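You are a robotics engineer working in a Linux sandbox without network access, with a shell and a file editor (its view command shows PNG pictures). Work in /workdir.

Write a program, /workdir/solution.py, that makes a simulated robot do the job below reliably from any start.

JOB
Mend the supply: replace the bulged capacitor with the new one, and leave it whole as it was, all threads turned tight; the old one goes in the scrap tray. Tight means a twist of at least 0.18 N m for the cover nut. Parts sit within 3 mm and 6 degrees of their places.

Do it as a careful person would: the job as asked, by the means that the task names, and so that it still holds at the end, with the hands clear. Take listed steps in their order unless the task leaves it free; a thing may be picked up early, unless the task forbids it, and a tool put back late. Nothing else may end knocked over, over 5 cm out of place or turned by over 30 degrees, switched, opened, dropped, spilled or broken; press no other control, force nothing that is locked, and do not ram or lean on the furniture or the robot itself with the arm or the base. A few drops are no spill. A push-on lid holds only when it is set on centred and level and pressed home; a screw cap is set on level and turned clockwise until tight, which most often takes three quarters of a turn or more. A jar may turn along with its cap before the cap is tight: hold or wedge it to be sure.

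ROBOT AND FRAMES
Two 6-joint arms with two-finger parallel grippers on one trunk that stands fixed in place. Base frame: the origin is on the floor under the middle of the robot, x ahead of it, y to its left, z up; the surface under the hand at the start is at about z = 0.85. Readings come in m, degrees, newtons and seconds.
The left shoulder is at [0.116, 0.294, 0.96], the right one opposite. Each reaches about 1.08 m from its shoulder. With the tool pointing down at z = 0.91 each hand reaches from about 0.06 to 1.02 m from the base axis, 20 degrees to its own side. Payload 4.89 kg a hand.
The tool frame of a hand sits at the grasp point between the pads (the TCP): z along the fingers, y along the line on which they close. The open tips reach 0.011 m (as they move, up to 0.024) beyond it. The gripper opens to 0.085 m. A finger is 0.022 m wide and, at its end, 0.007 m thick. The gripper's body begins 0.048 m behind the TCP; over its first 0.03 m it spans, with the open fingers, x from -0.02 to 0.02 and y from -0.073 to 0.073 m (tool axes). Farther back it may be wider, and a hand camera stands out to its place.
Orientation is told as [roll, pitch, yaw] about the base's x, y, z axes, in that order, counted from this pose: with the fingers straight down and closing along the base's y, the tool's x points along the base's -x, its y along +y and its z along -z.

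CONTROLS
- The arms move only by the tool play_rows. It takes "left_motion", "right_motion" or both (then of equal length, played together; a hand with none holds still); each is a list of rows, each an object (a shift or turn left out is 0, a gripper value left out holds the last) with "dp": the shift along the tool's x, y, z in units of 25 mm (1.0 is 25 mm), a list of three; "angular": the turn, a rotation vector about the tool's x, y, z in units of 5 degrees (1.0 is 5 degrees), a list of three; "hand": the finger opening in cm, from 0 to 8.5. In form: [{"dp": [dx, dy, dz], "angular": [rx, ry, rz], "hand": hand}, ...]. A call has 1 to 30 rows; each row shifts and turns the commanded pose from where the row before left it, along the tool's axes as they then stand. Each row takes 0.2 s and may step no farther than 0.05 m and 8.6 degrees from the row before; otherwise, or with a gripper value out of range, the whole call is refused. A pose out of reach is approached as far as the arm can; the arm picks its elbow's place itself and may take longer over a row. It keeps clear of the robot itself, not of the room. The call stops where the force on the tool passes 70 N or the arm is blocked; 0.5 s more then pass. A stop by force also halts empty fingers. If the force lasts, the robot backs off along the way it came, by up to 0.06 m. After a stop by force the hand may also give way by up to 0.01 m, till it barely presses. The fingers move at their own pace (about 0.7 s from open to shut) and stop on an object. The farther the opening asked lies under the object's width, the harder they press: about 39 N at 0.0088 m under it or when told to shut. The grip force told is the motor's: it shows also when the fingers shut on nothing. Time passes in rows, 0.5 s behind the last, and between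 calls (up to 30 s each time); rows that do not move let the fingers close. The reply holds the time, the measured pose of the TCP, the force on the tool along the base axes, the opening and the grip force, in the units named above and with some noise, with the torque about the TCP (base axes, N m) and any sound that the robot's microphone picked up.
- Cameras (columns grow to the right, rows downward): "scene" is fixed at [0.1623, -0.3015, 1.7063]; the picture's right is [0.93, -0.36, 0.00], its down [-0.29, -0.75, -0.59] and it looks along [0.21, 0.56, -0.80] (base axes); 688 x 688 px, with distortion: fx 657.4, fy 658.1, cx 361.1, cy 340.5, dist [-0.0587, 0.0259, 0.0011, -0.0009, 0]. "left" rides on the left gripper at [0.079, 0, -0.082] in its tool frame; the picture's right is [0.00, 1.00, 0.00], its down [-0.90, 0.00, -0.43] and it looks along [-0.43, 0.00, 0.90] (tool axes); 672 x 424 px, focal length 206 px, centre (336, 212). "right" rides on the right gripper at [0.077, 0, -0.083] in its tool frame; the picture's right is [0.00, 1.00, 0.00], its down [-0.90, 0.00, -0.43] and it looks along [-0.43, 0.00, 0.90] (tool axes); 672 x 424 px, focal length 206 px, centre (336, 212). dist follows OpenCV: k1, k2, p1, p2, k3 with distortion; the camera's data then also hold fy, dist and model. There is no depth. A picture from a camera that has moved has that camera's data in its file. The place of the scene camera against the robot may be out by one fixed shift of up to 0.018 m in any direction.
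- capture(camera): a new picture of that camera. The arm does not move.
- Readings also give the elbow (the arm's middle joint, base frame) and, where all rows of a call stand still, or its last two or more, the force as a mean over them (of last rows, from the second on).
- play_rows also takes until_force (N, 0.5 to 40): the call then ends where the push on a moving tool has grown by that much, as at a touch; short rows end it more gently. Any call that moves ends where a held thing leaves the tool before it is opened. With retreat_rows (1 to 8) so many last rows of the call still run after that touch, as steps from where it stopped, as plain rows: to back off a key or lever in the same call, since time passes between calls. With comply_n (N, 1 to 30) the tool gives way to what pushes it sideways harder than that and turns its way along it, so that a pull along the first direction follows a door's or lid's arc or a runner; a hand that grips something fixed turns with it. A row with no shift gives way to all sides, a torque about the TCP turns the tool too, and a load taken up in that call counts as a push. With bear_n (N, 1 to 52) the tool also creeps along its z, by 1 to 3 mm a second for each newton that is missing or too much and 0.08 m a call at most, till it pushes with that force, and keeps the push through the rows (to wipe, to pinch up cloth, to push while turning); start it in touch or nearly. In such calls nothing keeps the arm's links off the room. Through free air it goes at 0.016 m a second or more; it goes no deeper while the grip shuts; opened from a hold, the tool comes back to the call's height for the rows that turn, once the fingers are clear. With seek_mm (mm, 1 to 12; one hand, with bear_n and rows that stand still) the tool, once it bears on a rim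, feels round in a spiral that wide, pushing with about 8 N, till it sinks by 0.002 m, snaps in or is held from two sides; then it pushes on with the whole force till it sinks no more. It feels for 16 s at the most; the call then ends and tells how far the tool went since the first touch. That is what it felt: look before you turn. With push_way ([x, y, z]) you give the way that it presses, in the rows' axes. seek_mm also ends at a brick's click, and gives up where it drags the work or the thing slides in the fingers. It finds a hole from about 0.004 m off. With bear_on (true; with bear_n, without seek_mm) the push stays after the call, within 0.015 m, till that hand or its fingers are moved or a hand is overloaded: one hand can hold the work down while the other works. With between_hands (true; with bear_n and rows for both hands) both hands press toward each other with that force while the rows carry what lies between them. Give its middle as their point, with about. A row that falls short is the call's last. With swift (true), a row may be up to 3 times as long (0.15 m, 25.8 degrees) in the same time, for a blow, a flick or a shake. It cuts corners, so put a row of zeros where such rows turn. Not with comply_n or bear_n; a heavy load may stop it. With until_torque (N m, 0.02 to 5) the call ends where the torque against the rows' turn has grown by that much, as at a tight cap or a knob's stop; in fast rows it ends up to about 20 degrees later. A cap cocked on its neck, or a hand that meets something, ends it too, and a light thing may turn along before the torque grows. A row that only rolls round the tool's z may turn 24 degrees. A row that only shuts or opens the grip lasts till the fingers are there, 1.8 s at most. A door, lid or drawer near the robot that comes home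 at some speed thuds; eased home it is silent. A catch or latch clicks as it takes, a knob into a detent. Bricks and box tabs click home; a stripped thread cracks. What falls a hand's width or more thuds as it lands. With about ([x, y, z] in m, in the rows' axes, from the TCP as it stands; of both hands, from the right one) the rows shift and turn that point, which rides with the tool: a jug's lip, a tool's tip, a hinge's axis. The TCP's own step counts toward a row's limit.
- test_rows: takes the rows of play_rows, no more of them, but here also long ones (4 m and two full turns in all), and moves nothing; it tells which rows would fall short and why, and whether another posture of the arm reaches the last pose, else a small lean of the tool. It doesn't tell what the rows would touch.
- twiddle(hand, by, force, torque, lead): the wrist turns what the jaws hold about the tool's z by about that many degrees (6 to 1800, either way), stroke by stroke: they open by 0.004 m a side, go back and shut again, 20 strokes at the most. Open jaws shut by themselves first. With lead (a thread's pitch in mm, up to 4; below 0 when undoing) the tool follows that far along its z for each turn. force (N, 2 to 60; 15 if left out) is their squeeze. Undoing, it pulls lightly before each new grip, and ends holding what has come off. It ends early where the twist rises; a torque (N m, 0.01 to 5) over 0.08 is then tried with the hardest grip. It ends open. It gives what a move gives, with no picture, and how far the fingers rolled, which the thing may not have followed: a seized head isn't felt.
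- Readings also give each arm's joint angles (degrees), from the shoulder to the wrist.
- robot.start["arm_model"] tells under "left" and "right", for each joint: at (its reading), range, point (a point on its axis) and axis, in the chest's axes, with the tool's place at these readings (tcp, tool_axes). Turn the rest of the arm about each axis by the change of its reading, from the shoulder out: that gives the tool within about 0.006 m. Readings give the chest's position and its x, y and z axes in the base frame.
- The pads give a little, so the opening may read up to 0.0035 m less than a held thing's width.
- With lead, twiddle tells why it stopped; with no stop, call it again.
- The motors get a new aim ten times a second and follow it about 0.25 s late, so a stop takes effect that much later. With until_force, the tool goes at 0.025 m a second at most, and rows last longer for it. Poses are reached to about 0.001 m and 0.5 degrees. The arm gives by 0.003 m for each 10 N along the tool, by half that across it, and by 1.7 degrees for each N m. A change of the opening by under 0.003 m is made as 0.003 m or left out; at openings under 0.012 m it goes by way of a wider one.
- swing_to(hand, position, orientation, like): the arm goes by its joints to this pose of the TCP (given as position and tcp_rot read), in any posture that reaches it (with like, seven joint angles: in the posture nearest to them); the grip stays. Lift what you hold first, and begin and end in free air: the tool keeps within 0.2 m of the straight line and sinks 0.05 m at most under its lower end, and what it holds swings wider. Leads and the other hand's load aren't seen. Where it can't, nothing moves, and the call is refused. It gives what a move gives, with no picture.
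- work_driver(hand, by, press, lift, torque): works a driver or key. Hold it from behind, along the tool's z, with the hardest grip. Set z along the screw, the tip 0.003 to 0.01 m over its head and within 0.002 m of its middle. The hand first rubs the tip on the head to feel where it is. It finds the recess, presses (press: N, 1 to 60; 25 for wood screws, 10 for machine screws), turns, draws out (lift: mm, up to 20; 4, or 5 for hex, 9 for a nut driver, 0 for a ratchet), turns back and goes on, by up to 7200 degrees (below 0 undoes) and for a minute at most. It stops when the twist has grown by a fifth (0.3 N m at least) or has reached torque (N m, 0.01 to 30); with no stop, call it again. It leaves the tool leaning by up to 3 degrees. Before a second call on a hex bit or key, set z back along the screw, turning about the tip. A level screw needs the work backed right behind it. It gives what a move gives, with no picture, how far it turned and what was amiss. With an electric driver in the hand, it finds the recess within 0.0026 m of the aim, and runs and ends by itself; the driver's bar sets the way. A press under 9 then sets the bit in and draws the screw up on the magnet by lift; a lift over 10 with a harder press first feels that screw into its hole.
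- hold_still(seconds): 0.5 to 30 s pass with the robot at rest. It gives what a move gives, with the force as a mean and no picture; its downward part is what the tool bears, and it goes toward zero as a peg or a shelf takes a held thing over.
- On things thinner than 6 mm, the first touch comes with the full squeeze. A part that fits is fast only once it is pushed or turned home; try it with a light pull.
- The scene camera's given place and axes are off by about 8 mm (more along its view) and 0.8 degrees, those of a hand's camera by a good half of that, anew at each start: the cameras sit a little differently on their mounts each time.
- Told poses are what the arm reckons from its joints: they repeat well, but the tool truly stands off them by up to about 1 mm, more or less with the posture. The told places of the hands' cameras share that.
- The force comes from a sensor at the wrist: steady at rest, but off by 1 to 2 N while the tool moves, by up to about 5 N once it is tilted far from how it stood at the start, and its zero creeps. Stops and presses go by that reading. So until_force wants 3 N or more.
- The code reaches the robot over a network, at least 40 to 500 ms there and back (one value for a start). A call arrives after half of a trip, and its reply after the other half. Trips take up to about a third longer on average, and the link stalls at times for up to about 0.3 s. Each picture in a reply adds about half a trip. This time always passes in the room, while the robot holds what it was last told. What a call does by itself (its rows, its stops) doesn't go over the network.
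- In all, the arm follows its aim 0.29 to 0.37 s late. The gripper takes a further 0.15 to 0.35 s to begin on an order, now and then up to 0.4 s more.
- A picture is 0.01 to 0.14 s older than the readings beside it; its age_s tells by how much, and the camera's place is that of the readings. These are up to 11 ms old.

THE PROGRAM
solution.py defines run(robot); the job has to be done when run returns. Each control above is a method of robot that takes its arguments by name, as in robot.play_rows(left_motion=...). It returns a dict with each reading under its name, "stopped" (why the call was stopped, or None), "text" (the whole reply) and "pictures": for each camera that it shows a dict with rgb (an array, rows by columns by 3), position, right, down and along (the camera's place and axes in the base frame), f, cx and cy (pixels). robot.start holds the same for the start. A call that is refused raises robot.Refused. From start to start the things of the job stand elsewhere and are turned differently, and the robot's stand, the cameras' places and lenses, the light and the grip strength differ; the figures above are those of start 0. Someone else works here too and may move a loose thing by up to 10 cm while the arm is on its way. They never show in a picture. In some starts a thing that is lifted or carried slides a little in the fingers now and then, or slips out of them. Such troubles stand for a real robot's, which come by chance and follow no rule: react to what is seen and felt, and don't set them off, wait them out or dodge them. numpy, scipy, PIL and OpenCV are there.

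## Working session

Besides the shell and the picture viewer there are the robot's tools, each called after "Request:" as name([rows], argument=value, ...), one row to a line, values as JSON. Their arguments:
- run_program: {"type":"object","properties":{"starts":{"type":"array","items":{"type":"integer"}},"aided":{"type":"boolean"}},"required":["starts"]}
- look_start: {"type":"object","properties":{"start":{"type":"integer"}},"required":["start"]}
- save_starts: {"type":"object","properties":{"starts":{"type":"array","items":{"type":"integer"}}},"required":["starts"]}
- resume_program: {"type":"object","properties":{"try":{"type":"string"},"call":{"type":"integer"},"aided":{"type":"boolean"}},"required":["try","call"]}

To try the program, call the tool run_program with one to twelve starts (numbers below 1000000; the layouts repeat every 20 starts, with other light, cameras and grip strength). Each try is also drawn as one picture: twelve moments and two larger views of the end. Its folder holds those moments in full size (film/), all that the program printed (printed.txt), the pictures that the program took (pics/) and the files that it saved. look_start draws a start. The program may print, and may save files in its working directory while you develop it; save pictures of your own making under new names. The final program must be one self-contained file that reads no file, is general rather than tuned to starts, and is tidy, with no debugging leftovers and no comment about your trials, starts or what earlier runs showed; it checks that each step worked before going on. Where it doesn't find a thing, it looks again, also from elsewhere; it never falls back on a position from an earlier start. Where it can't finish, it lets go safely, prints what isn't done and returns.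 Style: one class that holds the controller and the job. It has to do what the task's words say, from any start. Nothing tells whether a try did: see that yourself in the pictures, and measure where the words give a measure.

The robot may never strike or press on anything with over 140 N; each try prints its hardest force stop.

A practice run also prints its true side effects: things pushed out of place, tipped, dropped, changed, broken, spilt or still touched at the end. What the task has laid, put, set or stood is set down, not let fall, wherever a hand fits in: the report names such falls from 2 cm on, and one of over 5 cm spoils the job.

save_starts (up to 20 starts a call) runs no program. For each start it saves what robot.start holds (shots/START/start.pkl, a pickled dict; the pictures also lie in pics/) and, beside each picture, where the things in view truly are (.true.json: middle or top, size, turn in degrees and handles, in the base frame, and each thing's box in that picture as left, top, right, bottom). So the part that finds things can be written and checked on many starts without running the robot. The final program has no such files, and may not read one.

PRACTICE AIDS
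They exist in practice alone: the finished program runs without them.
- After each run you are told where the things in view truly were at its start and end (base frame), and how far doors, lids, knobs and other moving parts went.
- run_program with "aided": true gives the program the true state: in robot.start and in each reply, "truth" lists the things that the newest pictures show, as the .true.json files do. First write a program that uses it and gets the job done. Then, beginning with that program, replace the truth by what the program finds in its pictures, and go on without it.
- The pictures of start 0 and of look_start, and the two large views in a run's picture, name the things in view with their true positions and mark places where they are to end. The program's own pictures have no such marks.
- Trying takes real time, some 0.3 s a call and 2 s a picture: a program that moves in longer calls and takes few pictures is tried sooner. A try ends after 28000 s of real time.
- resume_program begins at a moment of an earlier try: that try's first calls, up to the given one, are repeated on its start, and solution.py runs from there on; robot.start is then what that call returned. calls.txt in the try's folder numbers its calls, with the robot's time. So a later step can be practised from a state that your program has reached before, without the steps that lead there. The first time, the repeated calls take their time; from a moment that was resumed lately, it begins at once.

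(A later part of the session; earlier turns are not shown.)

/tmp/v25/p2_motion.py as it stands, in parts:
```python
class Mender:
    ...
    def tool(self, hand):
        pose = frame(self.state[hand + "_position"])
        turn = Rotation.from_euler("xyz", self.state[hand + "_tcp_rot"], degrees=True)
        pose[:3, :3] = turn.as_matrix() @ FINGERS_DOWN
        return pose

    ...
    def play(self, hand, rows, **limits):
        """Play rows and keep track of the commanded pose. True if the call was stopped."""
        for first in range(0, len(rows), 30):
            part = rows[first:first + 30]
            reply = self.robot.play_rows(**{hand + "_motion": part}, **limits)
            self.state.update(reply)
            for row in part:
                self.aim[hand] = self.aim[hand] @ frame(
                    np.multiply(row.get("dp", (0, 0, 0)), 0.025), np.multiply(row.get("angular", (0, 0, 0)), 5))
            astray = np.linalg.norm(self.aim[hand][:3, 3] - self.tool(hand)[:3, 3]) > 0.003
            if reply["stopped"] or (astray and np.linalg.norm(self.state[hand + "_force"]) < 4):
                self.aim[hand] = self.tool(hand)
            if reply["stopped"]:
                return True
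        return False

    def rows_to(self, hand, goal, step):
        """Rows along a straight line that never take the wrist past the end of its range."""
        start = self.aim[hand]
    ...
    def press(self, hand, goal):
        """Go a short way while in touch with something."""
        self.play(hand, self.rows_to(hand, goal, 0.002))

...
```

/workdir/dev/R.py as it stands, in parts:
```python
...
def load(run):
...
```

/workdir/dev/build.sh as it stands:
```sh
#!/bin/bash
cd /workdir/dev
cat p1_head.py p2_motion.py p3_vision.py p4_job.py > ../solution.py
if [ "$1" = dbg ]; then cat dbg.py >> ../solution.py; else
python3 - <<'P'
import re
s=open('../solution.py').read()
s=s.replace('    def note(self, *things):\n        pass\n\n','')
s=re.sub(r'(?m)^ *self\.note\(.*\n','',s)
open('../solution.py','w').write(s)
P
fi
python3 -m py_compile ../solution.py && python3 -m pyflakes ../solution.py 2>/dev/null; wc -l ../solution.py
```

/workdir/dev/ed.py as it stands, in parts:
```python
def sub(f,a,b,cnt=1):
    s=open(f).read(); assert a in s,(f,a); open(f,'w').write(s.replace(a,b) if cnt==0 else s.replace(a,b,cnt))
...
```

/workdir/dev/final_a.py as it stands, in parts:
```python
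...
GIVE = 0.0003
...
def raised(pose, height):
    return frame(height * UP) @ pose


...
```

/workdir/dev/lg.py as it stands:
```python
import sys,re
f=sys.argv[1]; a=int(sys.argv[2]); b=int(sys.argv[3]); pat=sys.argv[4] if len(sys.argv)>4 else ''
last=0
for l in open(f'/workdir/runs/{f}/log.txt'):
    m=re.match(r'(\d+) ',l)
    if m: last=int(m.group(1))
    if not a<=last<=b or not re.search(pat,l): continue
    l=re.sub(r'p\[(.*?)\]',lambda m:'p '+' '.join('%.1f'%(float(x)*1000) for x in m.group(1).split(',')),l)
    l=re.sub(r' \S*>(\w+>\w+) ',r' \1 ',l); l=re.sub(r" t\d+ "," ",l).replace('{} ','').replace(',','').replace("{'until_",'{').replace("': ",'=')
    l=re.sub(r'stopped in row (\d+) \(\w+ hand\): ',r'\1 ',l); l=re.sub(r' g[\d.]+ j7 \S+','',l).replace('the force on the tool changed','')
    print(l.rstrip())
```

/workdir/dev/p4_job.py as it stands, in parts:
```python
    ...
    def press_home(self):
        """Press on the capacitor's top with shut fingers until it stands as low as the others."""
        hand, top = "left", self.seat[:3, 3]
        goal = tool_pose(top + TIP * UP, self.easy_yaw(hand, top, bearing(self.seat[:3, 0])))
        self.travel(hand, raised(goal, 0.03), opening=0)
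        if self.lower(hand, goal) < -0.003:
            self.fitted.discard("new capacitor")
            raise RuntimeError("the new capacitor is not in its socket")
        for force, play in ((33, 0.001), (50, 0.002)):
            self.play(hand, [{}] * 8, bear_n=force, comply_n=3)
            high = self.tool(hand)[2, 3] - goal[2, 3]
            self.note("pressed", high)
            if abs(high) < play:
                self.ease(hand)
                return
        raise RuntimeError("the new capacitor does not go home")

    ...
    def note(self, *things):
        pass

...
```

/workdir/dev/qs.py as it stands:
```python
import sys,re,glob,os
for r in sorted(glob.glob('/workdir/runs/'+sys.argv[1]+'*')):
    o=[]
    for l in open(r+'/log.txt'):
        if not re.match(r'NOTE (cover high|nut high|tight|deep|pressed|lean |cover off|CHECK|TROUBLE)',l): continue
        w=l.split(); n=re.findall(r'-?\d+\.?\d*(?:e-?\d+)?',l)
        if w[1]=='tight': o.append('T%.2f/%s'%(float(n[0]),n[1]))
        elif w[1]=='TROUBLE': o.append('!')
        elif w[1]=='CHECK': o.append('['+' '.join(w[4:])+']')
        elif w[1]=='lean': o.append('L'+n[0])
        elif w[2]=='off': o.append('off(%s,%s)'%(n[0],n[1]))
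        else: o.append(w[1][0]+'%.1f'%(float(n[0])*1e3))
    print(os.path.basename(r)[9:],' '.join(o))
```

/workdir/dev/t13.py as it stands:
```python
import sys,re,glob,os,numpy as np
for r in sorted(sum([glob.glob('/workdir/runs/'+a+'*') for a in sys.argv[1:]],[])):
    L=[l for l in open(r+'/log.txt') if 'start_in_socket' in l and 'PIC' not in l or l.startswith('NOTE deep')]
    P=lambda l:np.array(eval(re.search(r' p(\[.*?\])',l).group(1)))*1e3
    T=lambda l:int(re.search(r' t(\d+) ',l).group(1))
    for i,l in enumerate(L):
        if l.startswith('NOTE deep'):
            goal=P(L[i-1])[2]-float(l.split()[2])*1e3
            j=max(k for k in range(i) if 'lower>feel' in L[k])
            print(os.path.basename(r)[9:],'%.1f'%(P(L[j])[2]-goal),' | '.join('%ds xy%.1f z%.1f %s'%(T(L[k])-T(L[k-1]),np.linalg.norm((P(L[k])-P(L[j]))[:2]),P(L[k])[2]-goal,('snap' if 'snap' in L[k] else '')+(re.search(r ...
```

```bash
cd /workdir/runs; head -c 600 036_start107/calls.txt; echo; grep -n -i "passed\|70 N\|bear_n" 036_start107/calls.txt | cut -c1-260; echo; grep -n -i "stop" 036_start109/calls.txt | grep -i left | cut -c1-220 | head
```

```text
1 2.2 s play_rows
2 4.5 s play_rows
3 7.9 s play_rows
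4 8.1 s capture
5 10.1 s play_rows
6 10.2 s capture
7 12.0 s play_rows
8 12.1 s capture
9 14.5 s play_rows
10 14.7 s capture
11 18.4 s play_rows
12 18.6 s capture
13 24.0 s play_rows
14 24.2 s capture
15 27.2 s play_rows
16 27.3 s capture
17 28.5 s play_rows
18 33.6 s play_rows
19 37.3 s play_rows
20 37.6 s capture
21 39.6 s play_rows
22 39.7 s capture
23 41.5 s play_rows
24 41.7 s capture
25 44.0 s play_rows
26 44.2 s capture
27 48.0 s play_rows
28 48.2 s capture
29 53.5 s play_rows
30 53.7 s capture
31 56.6 s play_rows
32 56.8 s capture
3
```

View /workdir/runs/036_start107/film.png

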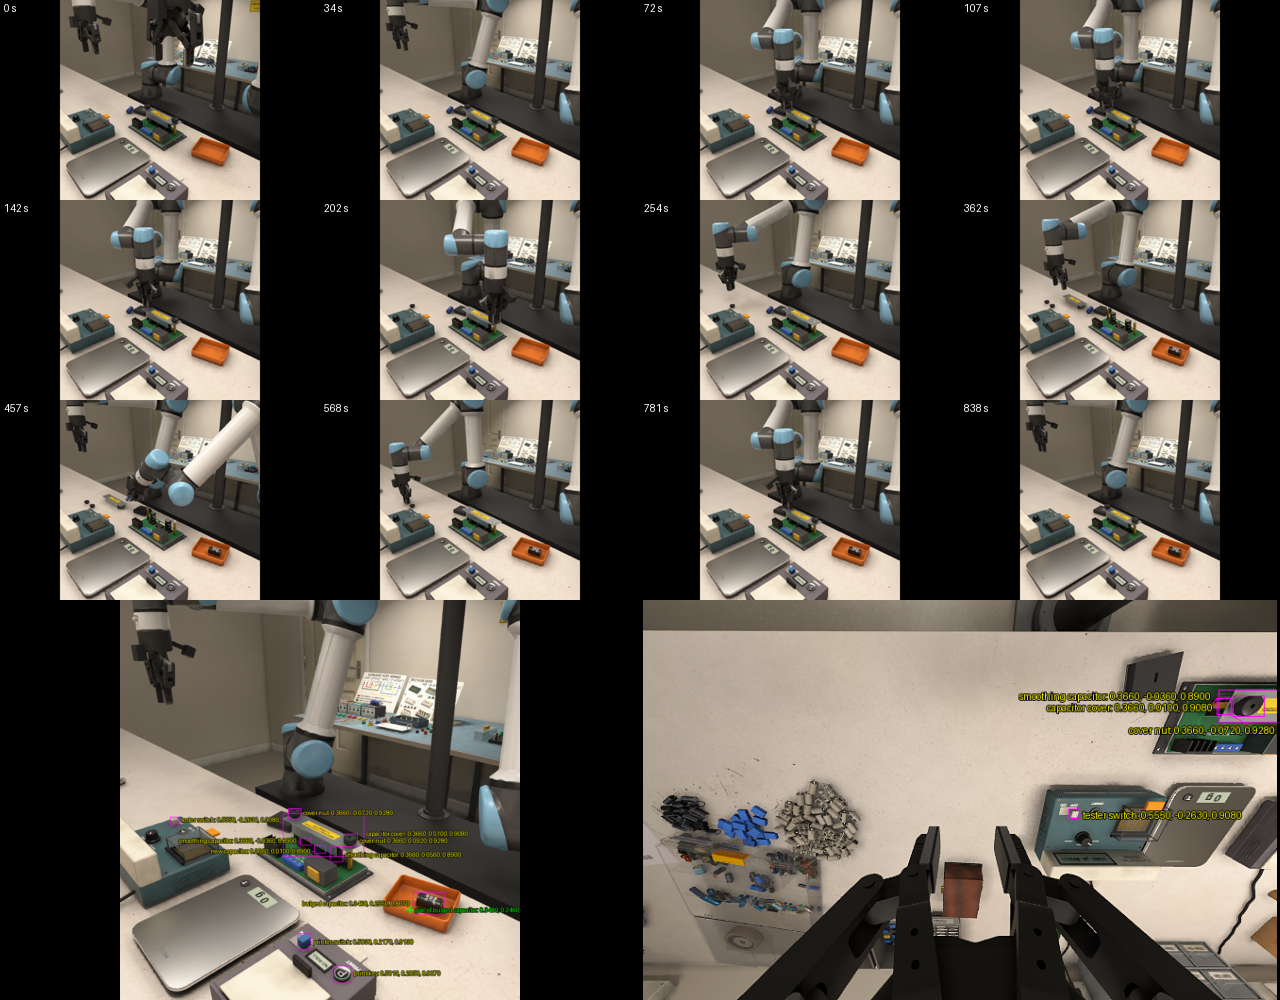

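```bash
cd /workdir/dev; ./build.sh dbg
```

```text
1462 ../solution.py
```

Request:
run_program(starts=[107,109], aided=true)

```text
start 107: the program ran to its end; ended at 838 s after 397 calls; force stops 0; side effects: none; picture: runs/037_start107/film.png
truly, at the start (base frame, m): capacitor cover middle [0.366, 0.01, 0.908], turned -90.0 degrees; smoothing capacitor middle [0.366, 0.056, 0.89], turned -90.0 degrees; new capacitor middle [0.369, -0.213, 0.862], turned -53.0 degrees; smoothing capacitor middle [0.366, -0.036, 0.89], turned -90.0 degrees; cover nut middle [0.366, 0.092, 0.928], turned -90.0 degrees; cover nut middle [0.366, -0.072, 0.928], turned -90.0 degrees; bulged capacitor middle [0.366, 0.01, 0.89], turned -90.0 degrees; scrap tray top [0.348, 0.245, 0.854], turned -74.0 degrees; tester cover middle [0.564, -0.128, 0.92], turned to -0.0 degrees (shut 0.0, open 100.0); tester start key middle [0.558, -0.215, 0.902], slid to -0.0 (shut 0.0, open 0.002); tester switch middle [0.555, -0.263, 0.908], slid to 0.0 (shut 0.0, open 0.014); tester dial middle [0.618, -0.225, 0.909], turned to 0.0 degrees (shut 0.0, open 120.0); printer switch middle [0.583, 0.217, 0.913], slid to 0.0 (shut 0.0, open 0.014); capacitor tester middle [0.61, -0.19, 0.9], turned -90.0 degrees; print key middle [0.581, 0.285, 0.907], slid to -0.0 (shut 0.0, open 0.002); printer lid middle [0.653, 0.25, 0.908], turned to -0.0 degrees (shut 0.0, open 100.0)
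truly, at the end (base frame, m): capacitor cover middle [0.366, 0.01, 0.908], turned -90.0 degrees; smoothing capacitor middle [0.366, 0.056, 0.89], turned -90.0 degrees; new capacitor middle [0.366, 0.01, 0.89], turned -90.0 degrees; smoothing capacitor middle [0.366, -0.036, 0.89], turned -90.0 degrees; cover nut middle [0.366, 0.092, 0.928], turned -54.0 degrees; cover nut middle [0.366, -0.072, 0.928], turned 120.0 degrees; bulged capacitor middle [0.344, 0.258, 0.867], turned -164.0 degrees; scrap tray top [0.347, 0.246, 0.854], turned -74.0 degrees; 1000 microfarad 16 volt radial capacitor middle [0.57, 0.451, 0.86], turned 0.0 degrees; 1000 microfarad 16 volt radial capacitor middle [0.57, 0.425, 0.86], turned 8.0 degrees; reject tray middle [0.57, 0.425, 0.861], turned -90.0 degrees; 1000 microfarad 16 volt radial capacitor middle [0.57, 0.399, 0.86], turned 16.0 degrees; print key middle [0.581, 0.285, 0.907], slid to -0.0 (shut 0.0, open 0.002); tester switch middle [0.555, -0.263, 0.908], slid to 0.0 (shut 0.0, open 0.014); rubber stamp middle [0.69, 0.55, 0.889], turned -90.0 degrees; weighing tray middle [0.675, 0.425, 0.861], turned -90.0 degrees
truly, parts that move: tester cover turns from 0 (shut) to 100 (open) degrees: -0 at the start, -0 to -0 on the way, -0 at the end; tester start key slides from 0 (shut) to 2 (open) mm: -0 at the start, -0 to -0 on the way, -0 at the end; tester switch slides from 0 (shut) to 14 (open) mm: 0 at the start, 0 to 0 on the way, 0 at the end; tester dial turns from 0 (shut) to 120 (open) degrees: 0 at the start, 0 to 0 on the way, 0 at the end; printer switch slides from 0 (shut) to 14 (open) mm: 0 at the start, 0 to 0 on the way, 0 at the end; print key slides from 0 (shut) to 2 (open) mm: -0 at the start, -0 to -0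 on the way, -0 at the end; printer lid turns from 0 (shut) to 100 (open) degrees: -0 at the start, -0 to -0 on the way, -0 at the end; parts scale tare button slides from 0 (shut) to 2 (open) mm: -0 at the start, -0 to -0 on the way, -0 at the end
Done.

start 109: the program ran to its end; ended at 854 s after 413 calls; force stops 0; side effects: none; picture: runs/037_start109/film.png
truly, at the start (base frame, m): capacitor cover middle [0.516, -0.04, 0.908], turned -90.0 degrees; smoothing capacitor middle [0.516, 0.006, 0.89], turned -90.0 degrees; new capacitor middle [0.609, -0.204, 0.862], turned 147.0 degrees; smoothing capacitor middle [0.516, -0.086, 0.89], turned -90.0 degrees; cover nut middle [0.516, 0.042, 0.928], turned -90.0 degrees; cover nut middle [0.516, -0.122, 0.928], turned -90.0 degrees; bulged capacitor middle [0.516, -0.04, 0.89], turned -90.0 degrees; scrap tray top [0.526, 0.169, 0.854], turned -90.0 degrees; scrap tray middle [0.526, 0.169, 0.863], turned -90.0 degrees; printer switch middle [0.733, 0.167, 0.913], slid to 0.0 (shut 0.0, open 0.014); print key middle [0.731, 0.235, 0.907], slid to -0.0 (shut 0.0, open 0.002); small foam holder middle [0.492, -0.238, 0.86], turned -109.0 degrees; label printer middle [0.761, 0.2, 0.877], turned -90.0 degrees; printer lid middle [0.803, 0.2, 0.908], turned to -0.0 degrees (shut 0.0, open 100.0); 1000 microfarad 16 volt radial capacitor middle [0.72, 0.349, 0.86], turned 16.0 degrees; 1000 microfarad 16 volt radial capacitor middle [0.72, 0.375, 0.86], turned 8.0 degrees
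truly, at the end (base frame, m): capacitor cover middle [0.516, -0.041, 0.908], turned -90.0 degrees; smoothing capacitor middle [0.516, 0.006, 0.89], turned -90.0 degrees; new capacitor middle [0.516, -0.04, 0.889], turned -90.0 degrees; smoothing capacitor middle [0.516, -0.086, 0.89], turned -90.0 degrees; cover nut middle [0.516, 0.042, 0.928], turned 120.0 degrees; cover nut middle [0.516, -0.122, 0.928], turned 115.0 degrees; bulged capacitor middle [0.525, 0.163, 0.867], turned 0.0 degrees; scrap tray top [0.526, 0.168, 0.854], turned -90.0 degrees; small foam holder middle [0.492, -0.238, 0.86], turned -109.0 degrees; tester switch middle [0.705, -0.313, 0.908], slid to 0.0 (shut 0.0, open 0.014); 1000 microfarad 16 volt radial capacitor middle [0.72, 0.401, 0.86], turned 0.0 degrees; 1000 microfarad 16 volt radial capacitor middle [0.72, 0.375, 0.86], turned 8.0 degrees; reject tray middle [0.72, 0.375, 0.861], turned -90.0 degrees; lot card middle [0.72, 0.57, 0.85], turned -90.0 degrees; 1000 microfarad 16 volt radial capacitor middle [0.72, 0.349, 0.86], turned 16.0 degrees; tester start key middle [0.708, -0.265, 0.902], slid to -0.0 (shut 0.0, open 0.002)
truly, parts that move: printer switch slides from 0 (shut) to 14 (open) mm: 0 at the start, 0 to 0 on the way, 0 at the end; print key slides from 0 (shut) to 2 (open) mm: -0 at the start, -0 to -0 on the way, -0 at the end; printer lid turns from 0 (shut) to 100 (open) degrees: -0 at the start, -0 to -0 on the way, -0 at the end; tester cover turns from 0 (shut) to 100 (open) degrees: -0 at the start, -0 to -0 on the way, -0 at the end; tester start key slides from 0 (shut) to 2 (open) mm: -0 at the start, -0 to -0 on the way, -0 at the end; tester switch slides from 0 (shut) to 14 (open) mm: 0 at the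 start, 0 to 0 on the way, 0 at the end; parts scale tare button slides from 0 (shut) to 2 (open) mm: -0 at the start, -0 to -0 on the way, -0 at the end; tester dial turns from 0 (shut) to 120 (open) degrees: 0 at the start, 0 to 0 on the way, 0 at the end
Trouble: the cover slipped out of the right hand
Done.
```

```bash
cd /workdir/dev; ./build.sh; cmp ../solution.py final_a.py; python3 qs.py 037; python3 t13.py 037; cd ../runs/036_start109; python3 - <<'E'
import glob,json,os
C=[l.split() for l in open('calls.txt')]
caps=[c for c in C if c[3]=='capture']
fs=[f for f in sorted(glob.glob('pics/*.json'),key=lambda f:int(os.path.basename(f).split('_')[0])) if not os.path.basename(f).startswith('000') and 'true' not in f]
print(len(fs),len(caps))
for c,f in list(zip(caps,fs))[14:48]:
    j=json.load(open(f)); print(c[0],c[1],os.path.basename(f)[:5],[round(x,2) for x in j['position']],end=' | ')
E
```

```text
1367 ../solution.py
107 L0 d-7.5 p-0.4 c-0.3 off(-0.1,0.49) n0.3 T0.38/5 n0.6 T0.38/5 T0.33/5 T0.33/4
109 L-15 d-4.2 p-0.8 ! c0.1 off(0.02,-1.11) n3.8 n5.8 n0.6 T0.41/5 n4.4 n5.3 n0.1 T0.36/6 T0.35/5 T0.32/4
107 -1.3 3s xy0.9 z-7.5 snap
109 -1.1 2s xy0.7 z-4.2 
63 63
34 62.4 042_r [0.5, -0.31, 1.21] | 37 67.8 046_r [0.56, -0.06, 1.06] | 73 164.7 093_r [0.5, -0.31, 1.21] | 76 169.7 097_r [0.54, 0.11, 1.06] | 112 268.0 141_r [0.5, -0.31, 1.21] | 116 276.1 145_r [0.52, -0.12, 1.0] | 129 304.3 160_l [0.52, 0.18, 1.07] | 131 307.0 162_l [0.52, -0.04, 1.07] | 139 326.1 171_l [0.53, 0.17, 1.07] | 147 343.0 180_l [0.53, 0.17, 1.07] | 149 345.6 182_l [0.52, -0.04, 1.07] | 153 354.0 186_r [0.52, -0.19, 1.13] | 155 356.6 189_r [0.61, -0.08, 1.07] | 157 359.0 191_r [0.52, -0.2, 1.07] | 159 361.1 193_r [0.6, -0.32, 1.07] | 161 363.2 195_r [0.65, -0.2, 1.07] | 163 368.8 197_r [0.61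, -0.21, 1.07] | 165 370.9 199_r [0.71, -0.27, 1.07] | 167 373.9 201_r [0.51, -0.14, 1.07] | 170 379.4 205_r [0.52, -0.19, 1.0] | 178 400.6 214_l [0.44, -0.15, 1.03] | 185 416.8 221_l [0.44, -0.18, 1.0] | 189 422.2 226_l [0.44, -0.06, 1.02] | 215 482.2 254_r [0.52, -0.41, 1.13] | 217 484.2 256_r [0.52, -0.33, 1.07] | 219 486.2 258_r [0.45, -0.41, 1.08] | 221 488.1 260_r [0.52, -0.49, 1.07] | 223 489.9 262_r [0.55, -0.41, 1.07] | 227 498.4 267_r [0.52, -0.48, 0.96] | 233 509.1 273_r [0.52, -0.12, 1.03] | 238 517.4 278_r [0.52, -0.12, 1.0] | 241 522.5 281_r [0.59, 0.04, 1.07] | 243 528.1 284_r [0.63, -0.52, 1.13] | 245 530.4 286_r [0.63, -0.4, 1.07] | 
```

```bash
cd /workdir/runs; awk 'NR>=188 && NR<=215{printf "%s:%.1f%s ", $1, $2-p, ($4=="capture"?"c":"")} {p=$2}' 036_start109/calls.txt; echo; grep -n "has_slid" 037_start109/log.txt | cut -c1-40; cd ../dev; python3 lg.py 037_start109 189 208 | cut -c1-150
```

```text
188:1.3 189:0.1c 190:4.2 191:2.7 192:1.6 193:2.9 194:1.5 195:1.7 196:1.2 197:1.1 198:1.6 199:4.0 200:2.5 201:2.4 202:2.5 203:1.8 204:1.1 205:3.2 206:4.7 207:1.1 208:1.7 209:4.5 210:2.5 211:1.8 212:1.9 213:3.2 214:2.4 215:0.2c 
208:189 PIC left attempt>plug_in_new>sta
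189 PIC left attempt>plug_in_new>start_in_socket>has_slid>look
NOTE slid 0.8254 [ 0.0131 -0.0212 -0.    ]
190 l lower>feel {force=4.0} p 516.3 -39.6 926.9 r[0.0 0.5 13.4] F[-0.1 0.3 0.4] M[0.0 -0.02 0.04] w0.0249 STOP 17
191 l plug_in_new>start_in_socket {'bear_n=24 'comply_n=2} p 515.7 -40.0 923.8 r[0.3 0.0 13.5] F[-2.1 0.7 22.5] M[0.09 0.04 0.02] w0.0249
192 l ease>press p 515.8 -40.1 923.8 r[0.4 0.1 13.6] F[0.0 -0.1 9.6] M[0.04 -0.1 0.02] w0.0249
NOTE deep -0.0042
193 l start_in_socket>feel {force=3} p 515.8 -40.0 923.8 r[0.3 0.1 13.6] F[0.0 -0.4 -0.7] M[0.01 -0.07 0.02] w0.0249 STOP 11
194 l release>fingers p 515.0 -39.7 923.8 r[0.3 0.1 13.6] F[-0.1 -0.2 -0.6] M[0.05 -0.01 0.01] w0.0333
195 l rise>move p 515.3 -39.6 985.1 r[0.3 0.1 13.6] F[-0.6 0.1 -0.3] M[-0.01 -0.09 0.01] w0.0333
196 l travel>move p 516.3 -39.7 984.9 r[-0.2 0.5 -0.3] F[-0.1 0.2 -0.2] M[-0.02 -0.03 0.01] w0.0
197 l travel>move p 515.3 -39.8 967.7 r[0.2 0.1 -0.2] F[0.6 -0.3 -0.1] M[0.04 0.08 0.02] w0.0
198 l lower>feel {force=4.0} p 515.8 -39.9 951.7 r[0.1 -0.1 -0.2] F[-0.2 -0.1 -0.4] M[0.03 -0.02 0.02] w0.0
199 l lower>feel {force=4.0} p 516.6 -39.4 940.3 r[0.1 0.0 -0.2] F[-0.3 -0.3 0.2] M[0.07 -0.02 0.01] w0.0 STOP 14
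200 l plug_in_new>press_home {'bear_n=33 'comply_n=3} p 516.5 -39.2 936.5 r[0.0 -0.2 -0.2] F[-3.1 3.7 33.8] M[0.11 0.12 0.01] w0.0  snap
NOTE pressed -0.0008
201 l ease>press p 516.6 -39.1 936.5 r[0.1 0.0 -0.2] F[0.1 0.4 12.5] M[0.05 -0.07 0.02] w0.0
202 l rise>move p 515.0 -38.7 1024.4 r[0.2 0.3 -0.2] F[-0.1 -0.2 -0.7] M[0.03 -0.01 0.0] w0.0
203 l rest>move p 448.9 479.9 1148.6 r[-0.3 0.0 0.2] F[0.1 -0.4 -0.5] M[0.06 -0.01 0.01] w0.0
NOTE DONE plug in the new capacitor
204 r travel>move p 592.7 -406.7 1047.2 r[0.0 0.1 -0.2] F[-0.2 0.2 1.2] M[-0.03 -0.02 0.0] w0.0851
205 PIC right attempt>put_on_cover>lay_cover_flat>locate_cover>search>look_down_on>look
206 r travel>move p 592.1 -325.4 991.9 r[0.0 0.0 -0.2] F[-0.1 0.1 0.5] M[0.01 -0.01 0.0] w0.0851
207 PIC right attempt>put_on_cover>lay_cover_flat>locate_cover>look_down_on>look
208 r travel>move p 523.3 -406.9 992.4 r[0.2 -0.2 -0.2] F[0.4 0.1 0.2] M[-0.01 0.07 -0.01] w0.0851
```

```bash
cd /workdir/runs; for r in 02[69]* 03[0-57]*; do [ -f $r/log.txt ] && grep -q "DONE plug" $r/log.txt && echo -n "$(grep 'plug_in_new' $r/log.txt | grep -c snap) "; done; echo; grep -h "press_home {" 03[0-57]*/log.txt | sed -E "s/.*bear_n': ([0-9]+).* F\[[^,]*, [^,]*, ([^]]*)\].*/\1:\2/" | tr '\n' ' '; python3 - <<'E'
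import pickle
d=pickle.load(open('/workdir/runs/035_start70/rec.pkl','rb')); o=d['rec'][203]['o']; print(o['stopped']); print([k for k in o if 'left' not in k and 'right' not in k])
E
```

```text
1 1 1 1 1 1 1 1 1 1 1 1 1 1 1 1 1 1 1 1 1 1 1 1 1 1 1 1 1 1 1 1 1 1 1 1 1 1 
33:32.0 33:32.9 33:32.3 33:32.9 33:33.3 33:31.6 33:33.5 33:33.2 33:33.4 33:31.8 33:31.8 33:33.0 33:34.5 50:51.4 33:32.8 33:31.2 50:50.5 33:33.1 33:31.4 33:30.2 33:31.9 33:32.6 50:48.0 33:31.5 33:31.2 33:33.6 33:31.7 33:31.4 33:33.2 33:33.0 33:30.5 50:49.7 33:33.2 33:1.3 33:32.6 33:33.2 33:33.8 stopped in row 5 (left hand): the force on the tool passed its limit at 70 N (the readings are from after the stop); the commanded pose is now the measured one
['stopped', 'text', 'time_s', 'chest position', 'chest axes', 'heard', 'stops so far', 'truth']
```

```bash
cd /workdir/runs/036_start107; python3 - <<'E'
import glob,json,os
C=[l.split() for l in open('calls.txt')]
caps=[c for c in C if c[3]=='capture']
fs=[f for f in sorted(glob.glob('pics/*.json'),key=lambda f:int(os.path.basename(f).split('_')[0])) if not os.path.basename(f).startswith('000') and 'true' not in f]
n=max(int(c[0]) for c,f in zip(caps,fs) if 'left' in f)
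print(n,' '.join('%s:%.1f'%(C[i][0],float(C[i][1])-float(C[i-1][1])) for i in range(n,n+18)))
E
cat > /workdir/solution.py <<'E'
def run(robot):
    s = robot.start
    print(s["stopped"], s.get("heard"), s.get("stops so far"), s["left_position"], s["left_grip_width"])
E
```

```text
215 216:4.1 217:2.5 218:1.4 219:2.0 220:1.5 221:1.7 222:3.7 223:1.1 224:1.8 225:3.7 226:1.5 227:1.0 228:1.8 229:3.1 230:2.1 231:0.1 232:1.8 233:0.1
```

Request:
resume_program(try="036_start107", call=226)

```text
start 107: the program ran to its end; ended at 490 s after 0 calls; force stops 1, the hardest at 70 N; side effects: ps new is still touched; picture: runs/038_start107/film.png
truly, at the start (base frame, m): capacitor cover middle [0.366, 0.01, 0.908], turned -90.0 degrees; smoothing capacitor middle [0.366, 0.056, 0.89], turned -90.0 degrees; new capacitor middle [0.369, -0.213, 0.862], turned -53.0 degrees; smoothing capacitor middle [0.366, -0.036, 0.89], turned -90.0 degrees; cover nut middle [0.366, 0.092, 0.928], turned -90.0 degrees; cover nut middle [0.366, -0.072, 0.928], turned -90.0 degrees; bulged capacitor middle [0.366, 0.01, 0.89], turned -90.0 degrees; scrap tray top [0.348, 0.245, 0.854], turned -74.0 degrees; tester cover middle [0.564, -0.128, 0.92], turned to -0.0 degrees (shut 0.0, open 100.0); tester start key middle [0.558, -0.215, 0.902], slid to -0.0 (shut 0.0, open 0.002); tester switch middle [0.555, -0.263, 0.908], slid to 0.0 (shut 0.0, open 0.014); tester dial middle [0.618, -0.225, 0.909], turned to 0.0 degrees (shut 0.0, open 120.0); printer switch middle [0.583, 0.217, 0.913], slid to 0.0 (shut 0.0, open 0.014); capacitor tester middle [0.61, -0.19, 0.9], turned -90.0 degrees; print key middle [0.581, 0.285, 0.907], slid to -0.0 (shut 0.0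, open 0.002); printer lid middle [0.653, 0.25, 0.908], turned to -0.0 degrees (shut 0.0, open 100.0)
truly, at the end (base frame, m): capacitor cover middle [0.367, -0.361, 0.862], turned -90.0 degrees; smoothing capacitor middle [0.366, 0.056, 0.89], turned -90.0 degrees; new capacitor middle [0.366, 0.01, 0.89], turned -90.0 degrees; smoothing capacitor middle [0.366, -0.036, 0.89], turned -90.0 degrees; cover nut middle [0.477, -0.473, 0.858], turned 134.0 degrees; cover nut middle [0.477, -0.4, 0.858], turned -30.0 degrees; bulged capacitor middle [0.346, 0.255, 0.867], turned 15.0 degrees; scrap tray top [0.348, 0.246, 0.854], turned -74.0 degrees; parts scale tare button middle [0.539, -0.005, 0.869], slid to -0.0 (shut 0.0, open 0.002); small foam holder middle [0.324, -0.167, 0.86], turned -78.0 degrees; tester cover middle [0.564, -0.128, 0.92], turned to -0.0 degrees (shut 0.0, open 100.0); scrap tray middle [0.348, 0.246, 0.863], turned -74.0 degrees; parts scale middle [0.625, 0.05, 0.859], turned -90.0 degrees; tester start key middle [0.558, -0.215, 0.902], slid to -0.0 (shut 0.0, open 0.002); printer switch middle [0.583, 0.217, 0.913], slid to 0.0 (shut 0.0, open 0.014); capacitor tester middle [0.61, -0.19, 0.9], turned -90.0 degrees
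truly, parts that move: tester cover turns from 0 (shut) to 100 (open) degrees: -0 at the start, -0 to -0 on the way, -0 at the end; tester start key slides from 0 (shut) to 2 (open) mm: -0 at the start, -0 to -0 on the way, -0 at the end; tester switch slides from 0 (shut) to 14 (open) mm: 0 at the start, 0 to 0 on the way, 0 at the end; tester dial turns from 0 (shut) to 120 (open) degrees: 0 at the start, 0 to 0 on the way, 0 at the end; printer switch slides from 0 (shut) to 14 (open) mm: 0 at the start, 0 to 0 on the way, 0 at the end; print key slides from 0 (shut) to 2 (open) mm: -0 at the start, -0 to -0 on the way, -0 at the end; printer lid turns from 0 (shut) to 100 (open) degrees: -0 at the start, -0 to -0 on the way, -0 at the end; parts scale tare button slides from 0 (shut) to 2 (open) mm: -0 at the start, -0 to -0 on the way, -0 at the end
stopped in row 4 (left hand): the force on the tool passed its limit at 70 N (the readings are from after the stop); the commanded pose is now the measured one snap 1, the hardest at 70 N [0.3665, 0.0097, 0.9369] 0.0
```

```bash
cat > /workdir/solution.py <<'E'
def run(robot):
    for force in (12, 22, 32, 40, 48):
        s = robot.play_rows(left_motion=[{}] * 6, bear_n=force, comply_n=3)
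        print(force, bool(s["stopped"]), s.get("heard"), s["left_position"][2], s["left_force"])
E
cd /workdir/dev
```

```text
(no output)
```

Request:
resume_program(try="036_start107", call=225)

```text
start 107: the program ran to its end; ended at 499 s after 5 calls; force stops 0; side effects: ps new is still touched; picture: runs/039_start107/film.png
truly, at the start (base frame, m): capacitor cover middle [0.366, 0.01, 0.908], turned -90.0 degrees; smoothing capacitor middle [0.366, 0.056, 0.89], turned -90.0 degrees; new capacitor middle [0.369, -0.213, 0.862], turned -53.0 degrees; smoothing capacitor middle [0.366, -0.036, 0.89], turned -90.0 degrees; cover nut middle [0.366, 0.092, 0.928], turned -90.0 degrees; cover nut middle [0.366, -0.072, 0.928], turned -90.0 degrees; bulged capacitor middle [0.366, 0.01, 0.89], turned -90.0 degrees; scrap tray top [0.348, 0.245, 0.854], turned -74.0 degrees; tester cover middle [0.564, -0.128, 0.92], turned to -0.0 degrees (shut 0.0, open 100.0); tester start key middle [0.558, -0.215, 0.902], slid to -0.0 (shut 0.0, open 0.002); tester switch middle [0.555, -0.263, 0.908], slid to 0.0 (shut 0.0, open 0.014); tester dial middle [0.618, -0.225, 0.909], turned to 0.0 degrees (shut 0.0, open 120.0); printer switch middle [0.583, 0.217, 0.913], slid to 0.0 (shut 0.0, open 0.014); capacitor tester middle [0.61, -0.19, 0.9], turned -90.0 degrees; print key middle [0.581, 0.285, 0.907], slid to -0.0 (shut 0.0, open 0.002); printer lid middle [0.653, 0.25, 0.908], turned to -0.0 degrees (shut 0.0, open 100.0)
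truly, at the end (base frame, m): capacitor cover middle [0.367, -0.361, 0.862], turned -90.0 degrees; smoothing capacitor middle [0.366, 0.056, 0.89], turned -90.0 degrees; new capacitor middle [0.366, 0.01, 0.889], turned -90.0 degrees; smoothing capacitor middle [0.366, -0.036, 0.89], turned -90.0 degrees; cover nut middle [0.477, -0.473, 0.858], turned 134.0 degrees; cover nut middle [0.477, -0.4, 0.858], turned -30.0 degrees; bulged capacitor middle [0.346, 0.255, 0.867], turned 15.0 degrees; scrap tray top [0.348, 0.246, 0.854], turned -74.0 degrees; parts scale tare button middle [0.539, -0.005, 0.869], slid to -0.0 (shut 0.0, open 0.002); small foam holder middle [0.324, -0.167, 0.86], turned -78.0 degrees; tester cover middle [0.564, -0.128, 0.92], turned to -0.0 degrees (shut 0.0, open 100.0); scrap tray middle [0.348, 0.246, 0.863], turned -74.0 degrees; parts scale middle [0.625, 0.05, 0.859], turned -90.0 degrees; tester start key middle [0.558, -0.215, 0.902], slid to -0.0 (shut 0.0, open 0.002); printer switch middle [0.583, 0.217, 0.913], slid to 0.0 (shut 0.0, open 0.014); capacitor tester middle [0.61, -0.19, 0.9], turned -90.0 degrees
truly, parts that move: tester cover turns from 0 (shut) to 100 (open) degrees: -0 at the start, -0 to -0 on the way, -0 at the end; tester start key slides from 0 (shut) to 2 (open) mm: -0 at the start, -0 to -0 on the way, -0 at the end; tester switch slides from 0 (shut) to 14 (open) mm: 0 at the start, 0 to 0 on the way, 0 at the end; tester dial turns from 0 (shut) to 120 (open) degrees: 0 at the start, 0 to 0 on the way, 0 at the end; printer switch slides from 0 (shut) to 14 (open) mm: 0 at the start, 0 to 0 on the way, 0 at the end; print key slides from 0 (shut) to 2 (open) mm: -0 at the start, -0 to -0 on the way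, -0 at the end; printer lid turns from 0 (shut) to 100 (open) degrees: -0 at the start, -0 to -0 on the way, -0 at the end; parts scale tare button slides from 0 (shut) to 2 (open) mm: -0 at the start, -0 to -0 on the way, -0 at the end
12 False None 0.9409 [-1.1, 0.2, 12.3]
22 False None 0.9404 [-2.9, 0.4, 21.4]
32 False snap 0.937 [-3.3, 3.3, 33.4]
40 False None 0.937 [-0.6, 0.5, 39.5]
48 False None 0.9369 [-2.3, 2.1, 48.8]
```

```bash
cd /workdir/dev; python3 - <<'E'
from ed import *
sub('p4_job.py','''        """Press on the capacitor's top with shut fingers until it stands as low as the others."""''','''        """Press on the capacitor's top with shut fingers, harder by stages, until it stands as low as the others."""''')
sub('p4_job.py','''        for force, play in ((33, 0.001), (50, 0.002)):
            self.play(hand, [{}] * 8, bear_n=force, comply_n=3)
            high = self.tool(hand)[2, 3] - goal[2, 3]
            self.note("pressed", high)
            if abs(high) < play:
''','''        for force in (12, 22):
            self.play(hand, [{}] * 6, bear_n=force, comply_n=3)
        for force, leeway in ((32, 0.001), (41, 0.001), (50, 0.002)):
            self.play(hand, [{}] * 6, bear_n=force, comply_n=3)
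            high = self.tool(hand)[2, 3] - goal[2, 3]
            self.note("pressed", high)
            if abs(high) < leeway:
''')
sub('p2_motion.py','''        self.aim[hand] = self.tool(hand)
        self.press(hand, raised(self.aim[hand], GIVE * self.state[hand + "_force"][2]))
        self.aim[hand] = self.tool(hand)
''','''        self.aim[hand] = self.tool(hand)
        for _ in range(3):
            push = self.state[hand + "_force"][2]
            if push > 4:
                self.press(hand, raised(self.aim[hand], GIVE * push))
                self.aim[hand] = self.tool(hand)
''')
E
./build.sh dbg
```

```text
1467 ../solution.py
```

Request:
run_program(starts=[75,89], aided=true)

```text
start 75: the program ran to its end; ended at 802 s after 404 calls; force stops 0; side effects: none; picture: runs/040_start75/film.png
truly, at the start (base frame, m): capacitor cover middle [0.516, -0.04, 0.908], turned -90.0 degrees; smoothing capacitor middle [0.516, 0.006, 0.89], turned -90.0 degrees; new capacitor middle [0.581, -0.241, 0.862], turned -168.0 degrees; smoothing capacitor middle [0.516, -0.086, 0.89], turned -90.0 degrees; cover nut middle [0.516, 0.042, 0.928], turned -90.0 degrees; cover nut middle [0.516, -0.122, 0.928], turned -90.0 degrees; bulged capacitor middle [0.516, -0.04, 0.89], turned -90.0 degrees; scrap tray top [0.505, 0.18, 0.854], turned -12.0 degrees; scrap tray middle [0.505, 0.18, 0.863], turned -12.0 degrees; print key middle [0.731, 0.235, 0.907], slid to -0.0 (shut 0.0, open 0.002); printer switch middle [0.733, 0.167, 0.913], slid to 0.0 (shut 0.0, open 0.014); tester switch middle [0.705, -0.313, 0.908], slid to 0.0 (shut 0.0, open 0.014); tester start key middle [0.708, -0.265, 0.902], slid to -0.0 (shut 0.0, open 0.002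); small foam holder middle [0.476, -0.271, 0.86], turned -78.0 degrees; tester cover middle [0.714, -0.178, 0.92], turned to -0.0 degrees (shut 0.0, open 100.0); tester dial middle [0.768, -0.275, 0.909], turned to 0.0 degrees (shut 0.0, open 120.0)
truly, at the end (base frame, m): capacitor cover middle [0.516, -0.041, 0.908], turned -90.0 degrees; smoothing capacitor middle [0.516, 0.006, 0.89], turned -90.0 degrees; new capacitor middle [0.516, -0.04, 0.89], turned -90.0 degrees; smoothing capacitor middle [0.516, -0.086, 0.89], turned -90.0 degrees; cover nut middle [0.516, 0.042, 0.928], turned 124.0 degrees; cover nut middle [0.516, -0.122, 0.928], turned 123.0 degrees; bulged capacitor middle [0.489, 0.183, 0.867], turned 78.0 degrees; scrap tray top [0.504, 0.18, 0.854], turned -12.0 degrees; small foam holder middle [0.476, -0.271, 0.86], turned -78.0 degrees; tester switch middle [0.705, -0.313, 0.908], slid to 0.0 (shut 0.0, open 0.014); 1000 microfarad 16 volt radial capacitor middle [0.72, 0.401, 0.86], turned 0.0 degrees; 1000 microfarad 16 volt radial capacitor middle [0.72, 0.375, 0.86], turned 8.0 degrees; reject tray middle [0.72, 0.375, 0.861], turned -90.0 degrees; lot card middle [0.72, 0.57, 0.85], turned -90.0 degrees; 1000 microfarad 16 volt radial capacitor middle [0.72, 0.349, 0.86], turned 16.0 degrees; tester start key middle [0.708, -0.265, 0.902], slid to -0.0 (shut 0.0, open 0.002)
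truly, parts that move: print key slides from 0 (shut) to 2 (open) mm: -0 at the start, -0 to -0 on the way, -0 at the end; printer switch slides from 0 (shut) to 14 (open) mm: 0 at the start, 0 to 0 on the way, 0 at the end; tester switch slides from 0 (shut) to 14 (open) mm: 0 at the start, 0 to 0 on the way, 0 at the end; tester start key slides from 0 (shut) to 2 (open) mm: -0 at the start, -0 to -0 on the way, -0 at the end; tester cover turns from 0 (shut) to 100 (open) degrees: -0 at the start, -0 to -0 on the way, -0 at the end; tester dial turns from 0 (shut) to 120 (open) degrees: 0 at the start, 0 to 0 on the way, 0 at the end; parts scale tare button slides from 0 (shut) to 2 (open) mm: -0 at the start, -0 to -0 on the way, -0 at the end; printer lid turns from 0 (shut) to 100 (open) degrees: -0 at the start, -0 to -0 on the way, -0 at the end
Trouble: the cover slipped out of the right hand
Done.

start 89: the program ran to its end; ended at 990 s after 396 calls; force stops 0; side effects: none; picture: runs/040_start89/film.png
truly, at the start (base frame, m): capacitor cover middle [0.516, -0.04, 0.908], turned -90.0 degrees; smoothing capacitor middle [0.516, 0.006, 0.89], turned -90.0 degrees; new capacitor middle [0.609, -0.204, 0.862], turned 147.0 degrees; smoothing capacitor middle [0.516, -0.086, 0.89], turned -90.0 degrees; cover nut middle [0.516, 0.042, 0.928], turned -90.0 degrees; cover nut middle [0.516, -0.122, 0.928], turned -90.0 degrees; bulged capacitor middle [0.516, -0.04, 0.89], turned -90.0 degrees; scrap tray top [0.526, 0.169, 0.854], turned -90.0 degrees; print key middle [0.731, 0.235, 0.907], slid to -0.0 (shut 0.0, open 0.002); printer switch middle [0.733, 0.167, 0.913], slid to 0.0 (shut 0.0, open 0.014); scrap tray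 middle [0.526, 0.169, 0.863], turned -90.0 degrees; small foam holder middle [0.492, -0.238, 0.86], turned -109.0 degrees; tester cover middle [0.714, -0.178, 0.92], turned to -0.0 degrees (shut 0.0, open 100.0); printer lid middle [0.803, 0.2, 0.908], turned to -0.0 degrees (shut 0.0, open 100.0); 1000 microfarad 16 volt radial capacitor middle [0.72, 0.349, 0.86], turned 16.0 degrees; tester start key middle [0.708, -0.265, 0.902], slid to -0.0 (shut 0.0, open 0.002)
truly, at the end (base frame, m): capacitor cover middle [0.516, -0.041, 0.908], turned -90.0 degrees; smoothing capacitor middle [0.516, 0.006, 0.89], turned -90.0 degrees; new capacitor middle [0.516, -0.04, 0.89], turned -90.0 degrees; smoothing capacitor middle [0.516, -0.086, 0.89], turned -90.0 degrees; cover nut middle [0.516, 0.042, 0.928], turned 127.0 degrees; cover nut middle [0.516, -0.122, 0.928], turned 116.0 degrees; bulged capacitor middle [0.526, 0.186, 0.867], turned 0.0 degrees; scrap tray top [0.526, 0.17, 0.854], turned -90.0 degrees; small foam holder middle [0.492, -0.238, 0.86], turned -109.0 degrees; tester switch middle [0.705, -0.313, 0.908], slid to 0.0 (shut 0.0, open 0.014); 1000 microfarad 16 volt radial capacitor middle [0.72, 0.401, 0.86], turned 0.0 degrees; 1000 microfarad 16 volt radial capacitor middle [0.72, 0.375, 0.86], turned 8.0 degrees; reject tray middle [0.72, 0.375, 0.861], turned -90.0 degrees; lot card middle [0.72, 0.57, 0.85], turned -90.0 degrees; tester start key middle [0.708, -0.265, 0.902], slid to -0.0 (shut 0.0, open 0.002); 1000 microfarad 16 volt radial capacitor middle [0.72, 0.349, 0.86], turned 16.0 degrees
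truly, parts that move: print key slides from 0 (shut) to 2 (open) mm: -0 at the start, -0 to -0 on the way, -0 at the end; printer switch slides from 0 (shut) to 14 (open) mm: 0 at the start, 0 to 0 on the way, 0 at the end; tester cover turns from 0 (shut) to 100 (open) degrees: -0 at the start, -0 to -0 on the way, -0 at the end; printer lid turns from 0 (shut) to 100 (open) degrees: -0 at the start, -0 to -0 on the way, -0 at the end; tester start key slides from 0 (shut) to 2 (open) mm: -0 at the start, -0 to -0 on the way, -0 at the end; tester switch slides from 0 (shut) to 14 (open) mm: 0 at the start, 0 to 0 on the way, 0 at the end; tester dial turns from 0 (shut) to 120 (open) degrees: 0 at the start, 0 to 0 on the way, 0 at the end; parts scale tare button slides from 0 (shut) to 2 (open) mm: -0 at the start, -0 to -0 on the way, -0 at the end
Trouble: the cover is no longer where it was
Done.
```

```bash
cd /workdir/dev; python3 qs.py 040; grep -h "plug_in_new" ../runs/040*/log.txt | grep "ease\|bear_n\|start_in_socket>feel" | sed -E 's/.*>([a-z_]+>[a-z_]+) (\{[^}]*\}).* F\[[^,]*, [^,]*, ([^]]*)\].* j7 [^ ]* (.{0,22}).*/\1 \3 \4/' | sed 's/plug_in_new>//; s/start_in_socket/sis/; s/STOP stopped in//' | tr '\n' ';'; ./build.sh; cp ../solution.py final_b.py
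```

```text
75 L0 d-9.8 p0.1 ! c0.4 off(0.3,-0.64) n-0.0 T0.41/4 n5.4 n6.0 n0.6 T0.35/6 T0.36/5 T0.30/4
89 L-15 d-7.1 p0.1 ! c0.1 off(0.44,-0.47) n0.5 T0.38/6 n0.2 T0.35/5 T0.33/5 T0.31/4
release>fingers 1.2  ;sis 1.0  row 3 ;sis 22.3  snap;ease>press 9.5  ;ease>press 2.8  ;sis>feel 0.2  row 5 ;release>fingers 0.8  ;press_home 11.6  ;press_home 21.4  ;press_home 31.3  ;ease>press 10.0  ;ease>press 4.8  ;ease>press 3.0  ;release>fingers -3.4  ;sis 23.2  snap;ease>press 8.2  ;ease>press 3.2  ;sis>feel -1.0  row 6 ;release>fingers 0.3  ;press_home 11.4  ;press_home 21.4  ;press_home 29.4  ;ease>press 12.1  ;ease>press 4.3  ;ease>press 2.9  ;1372 ../solution.py
```

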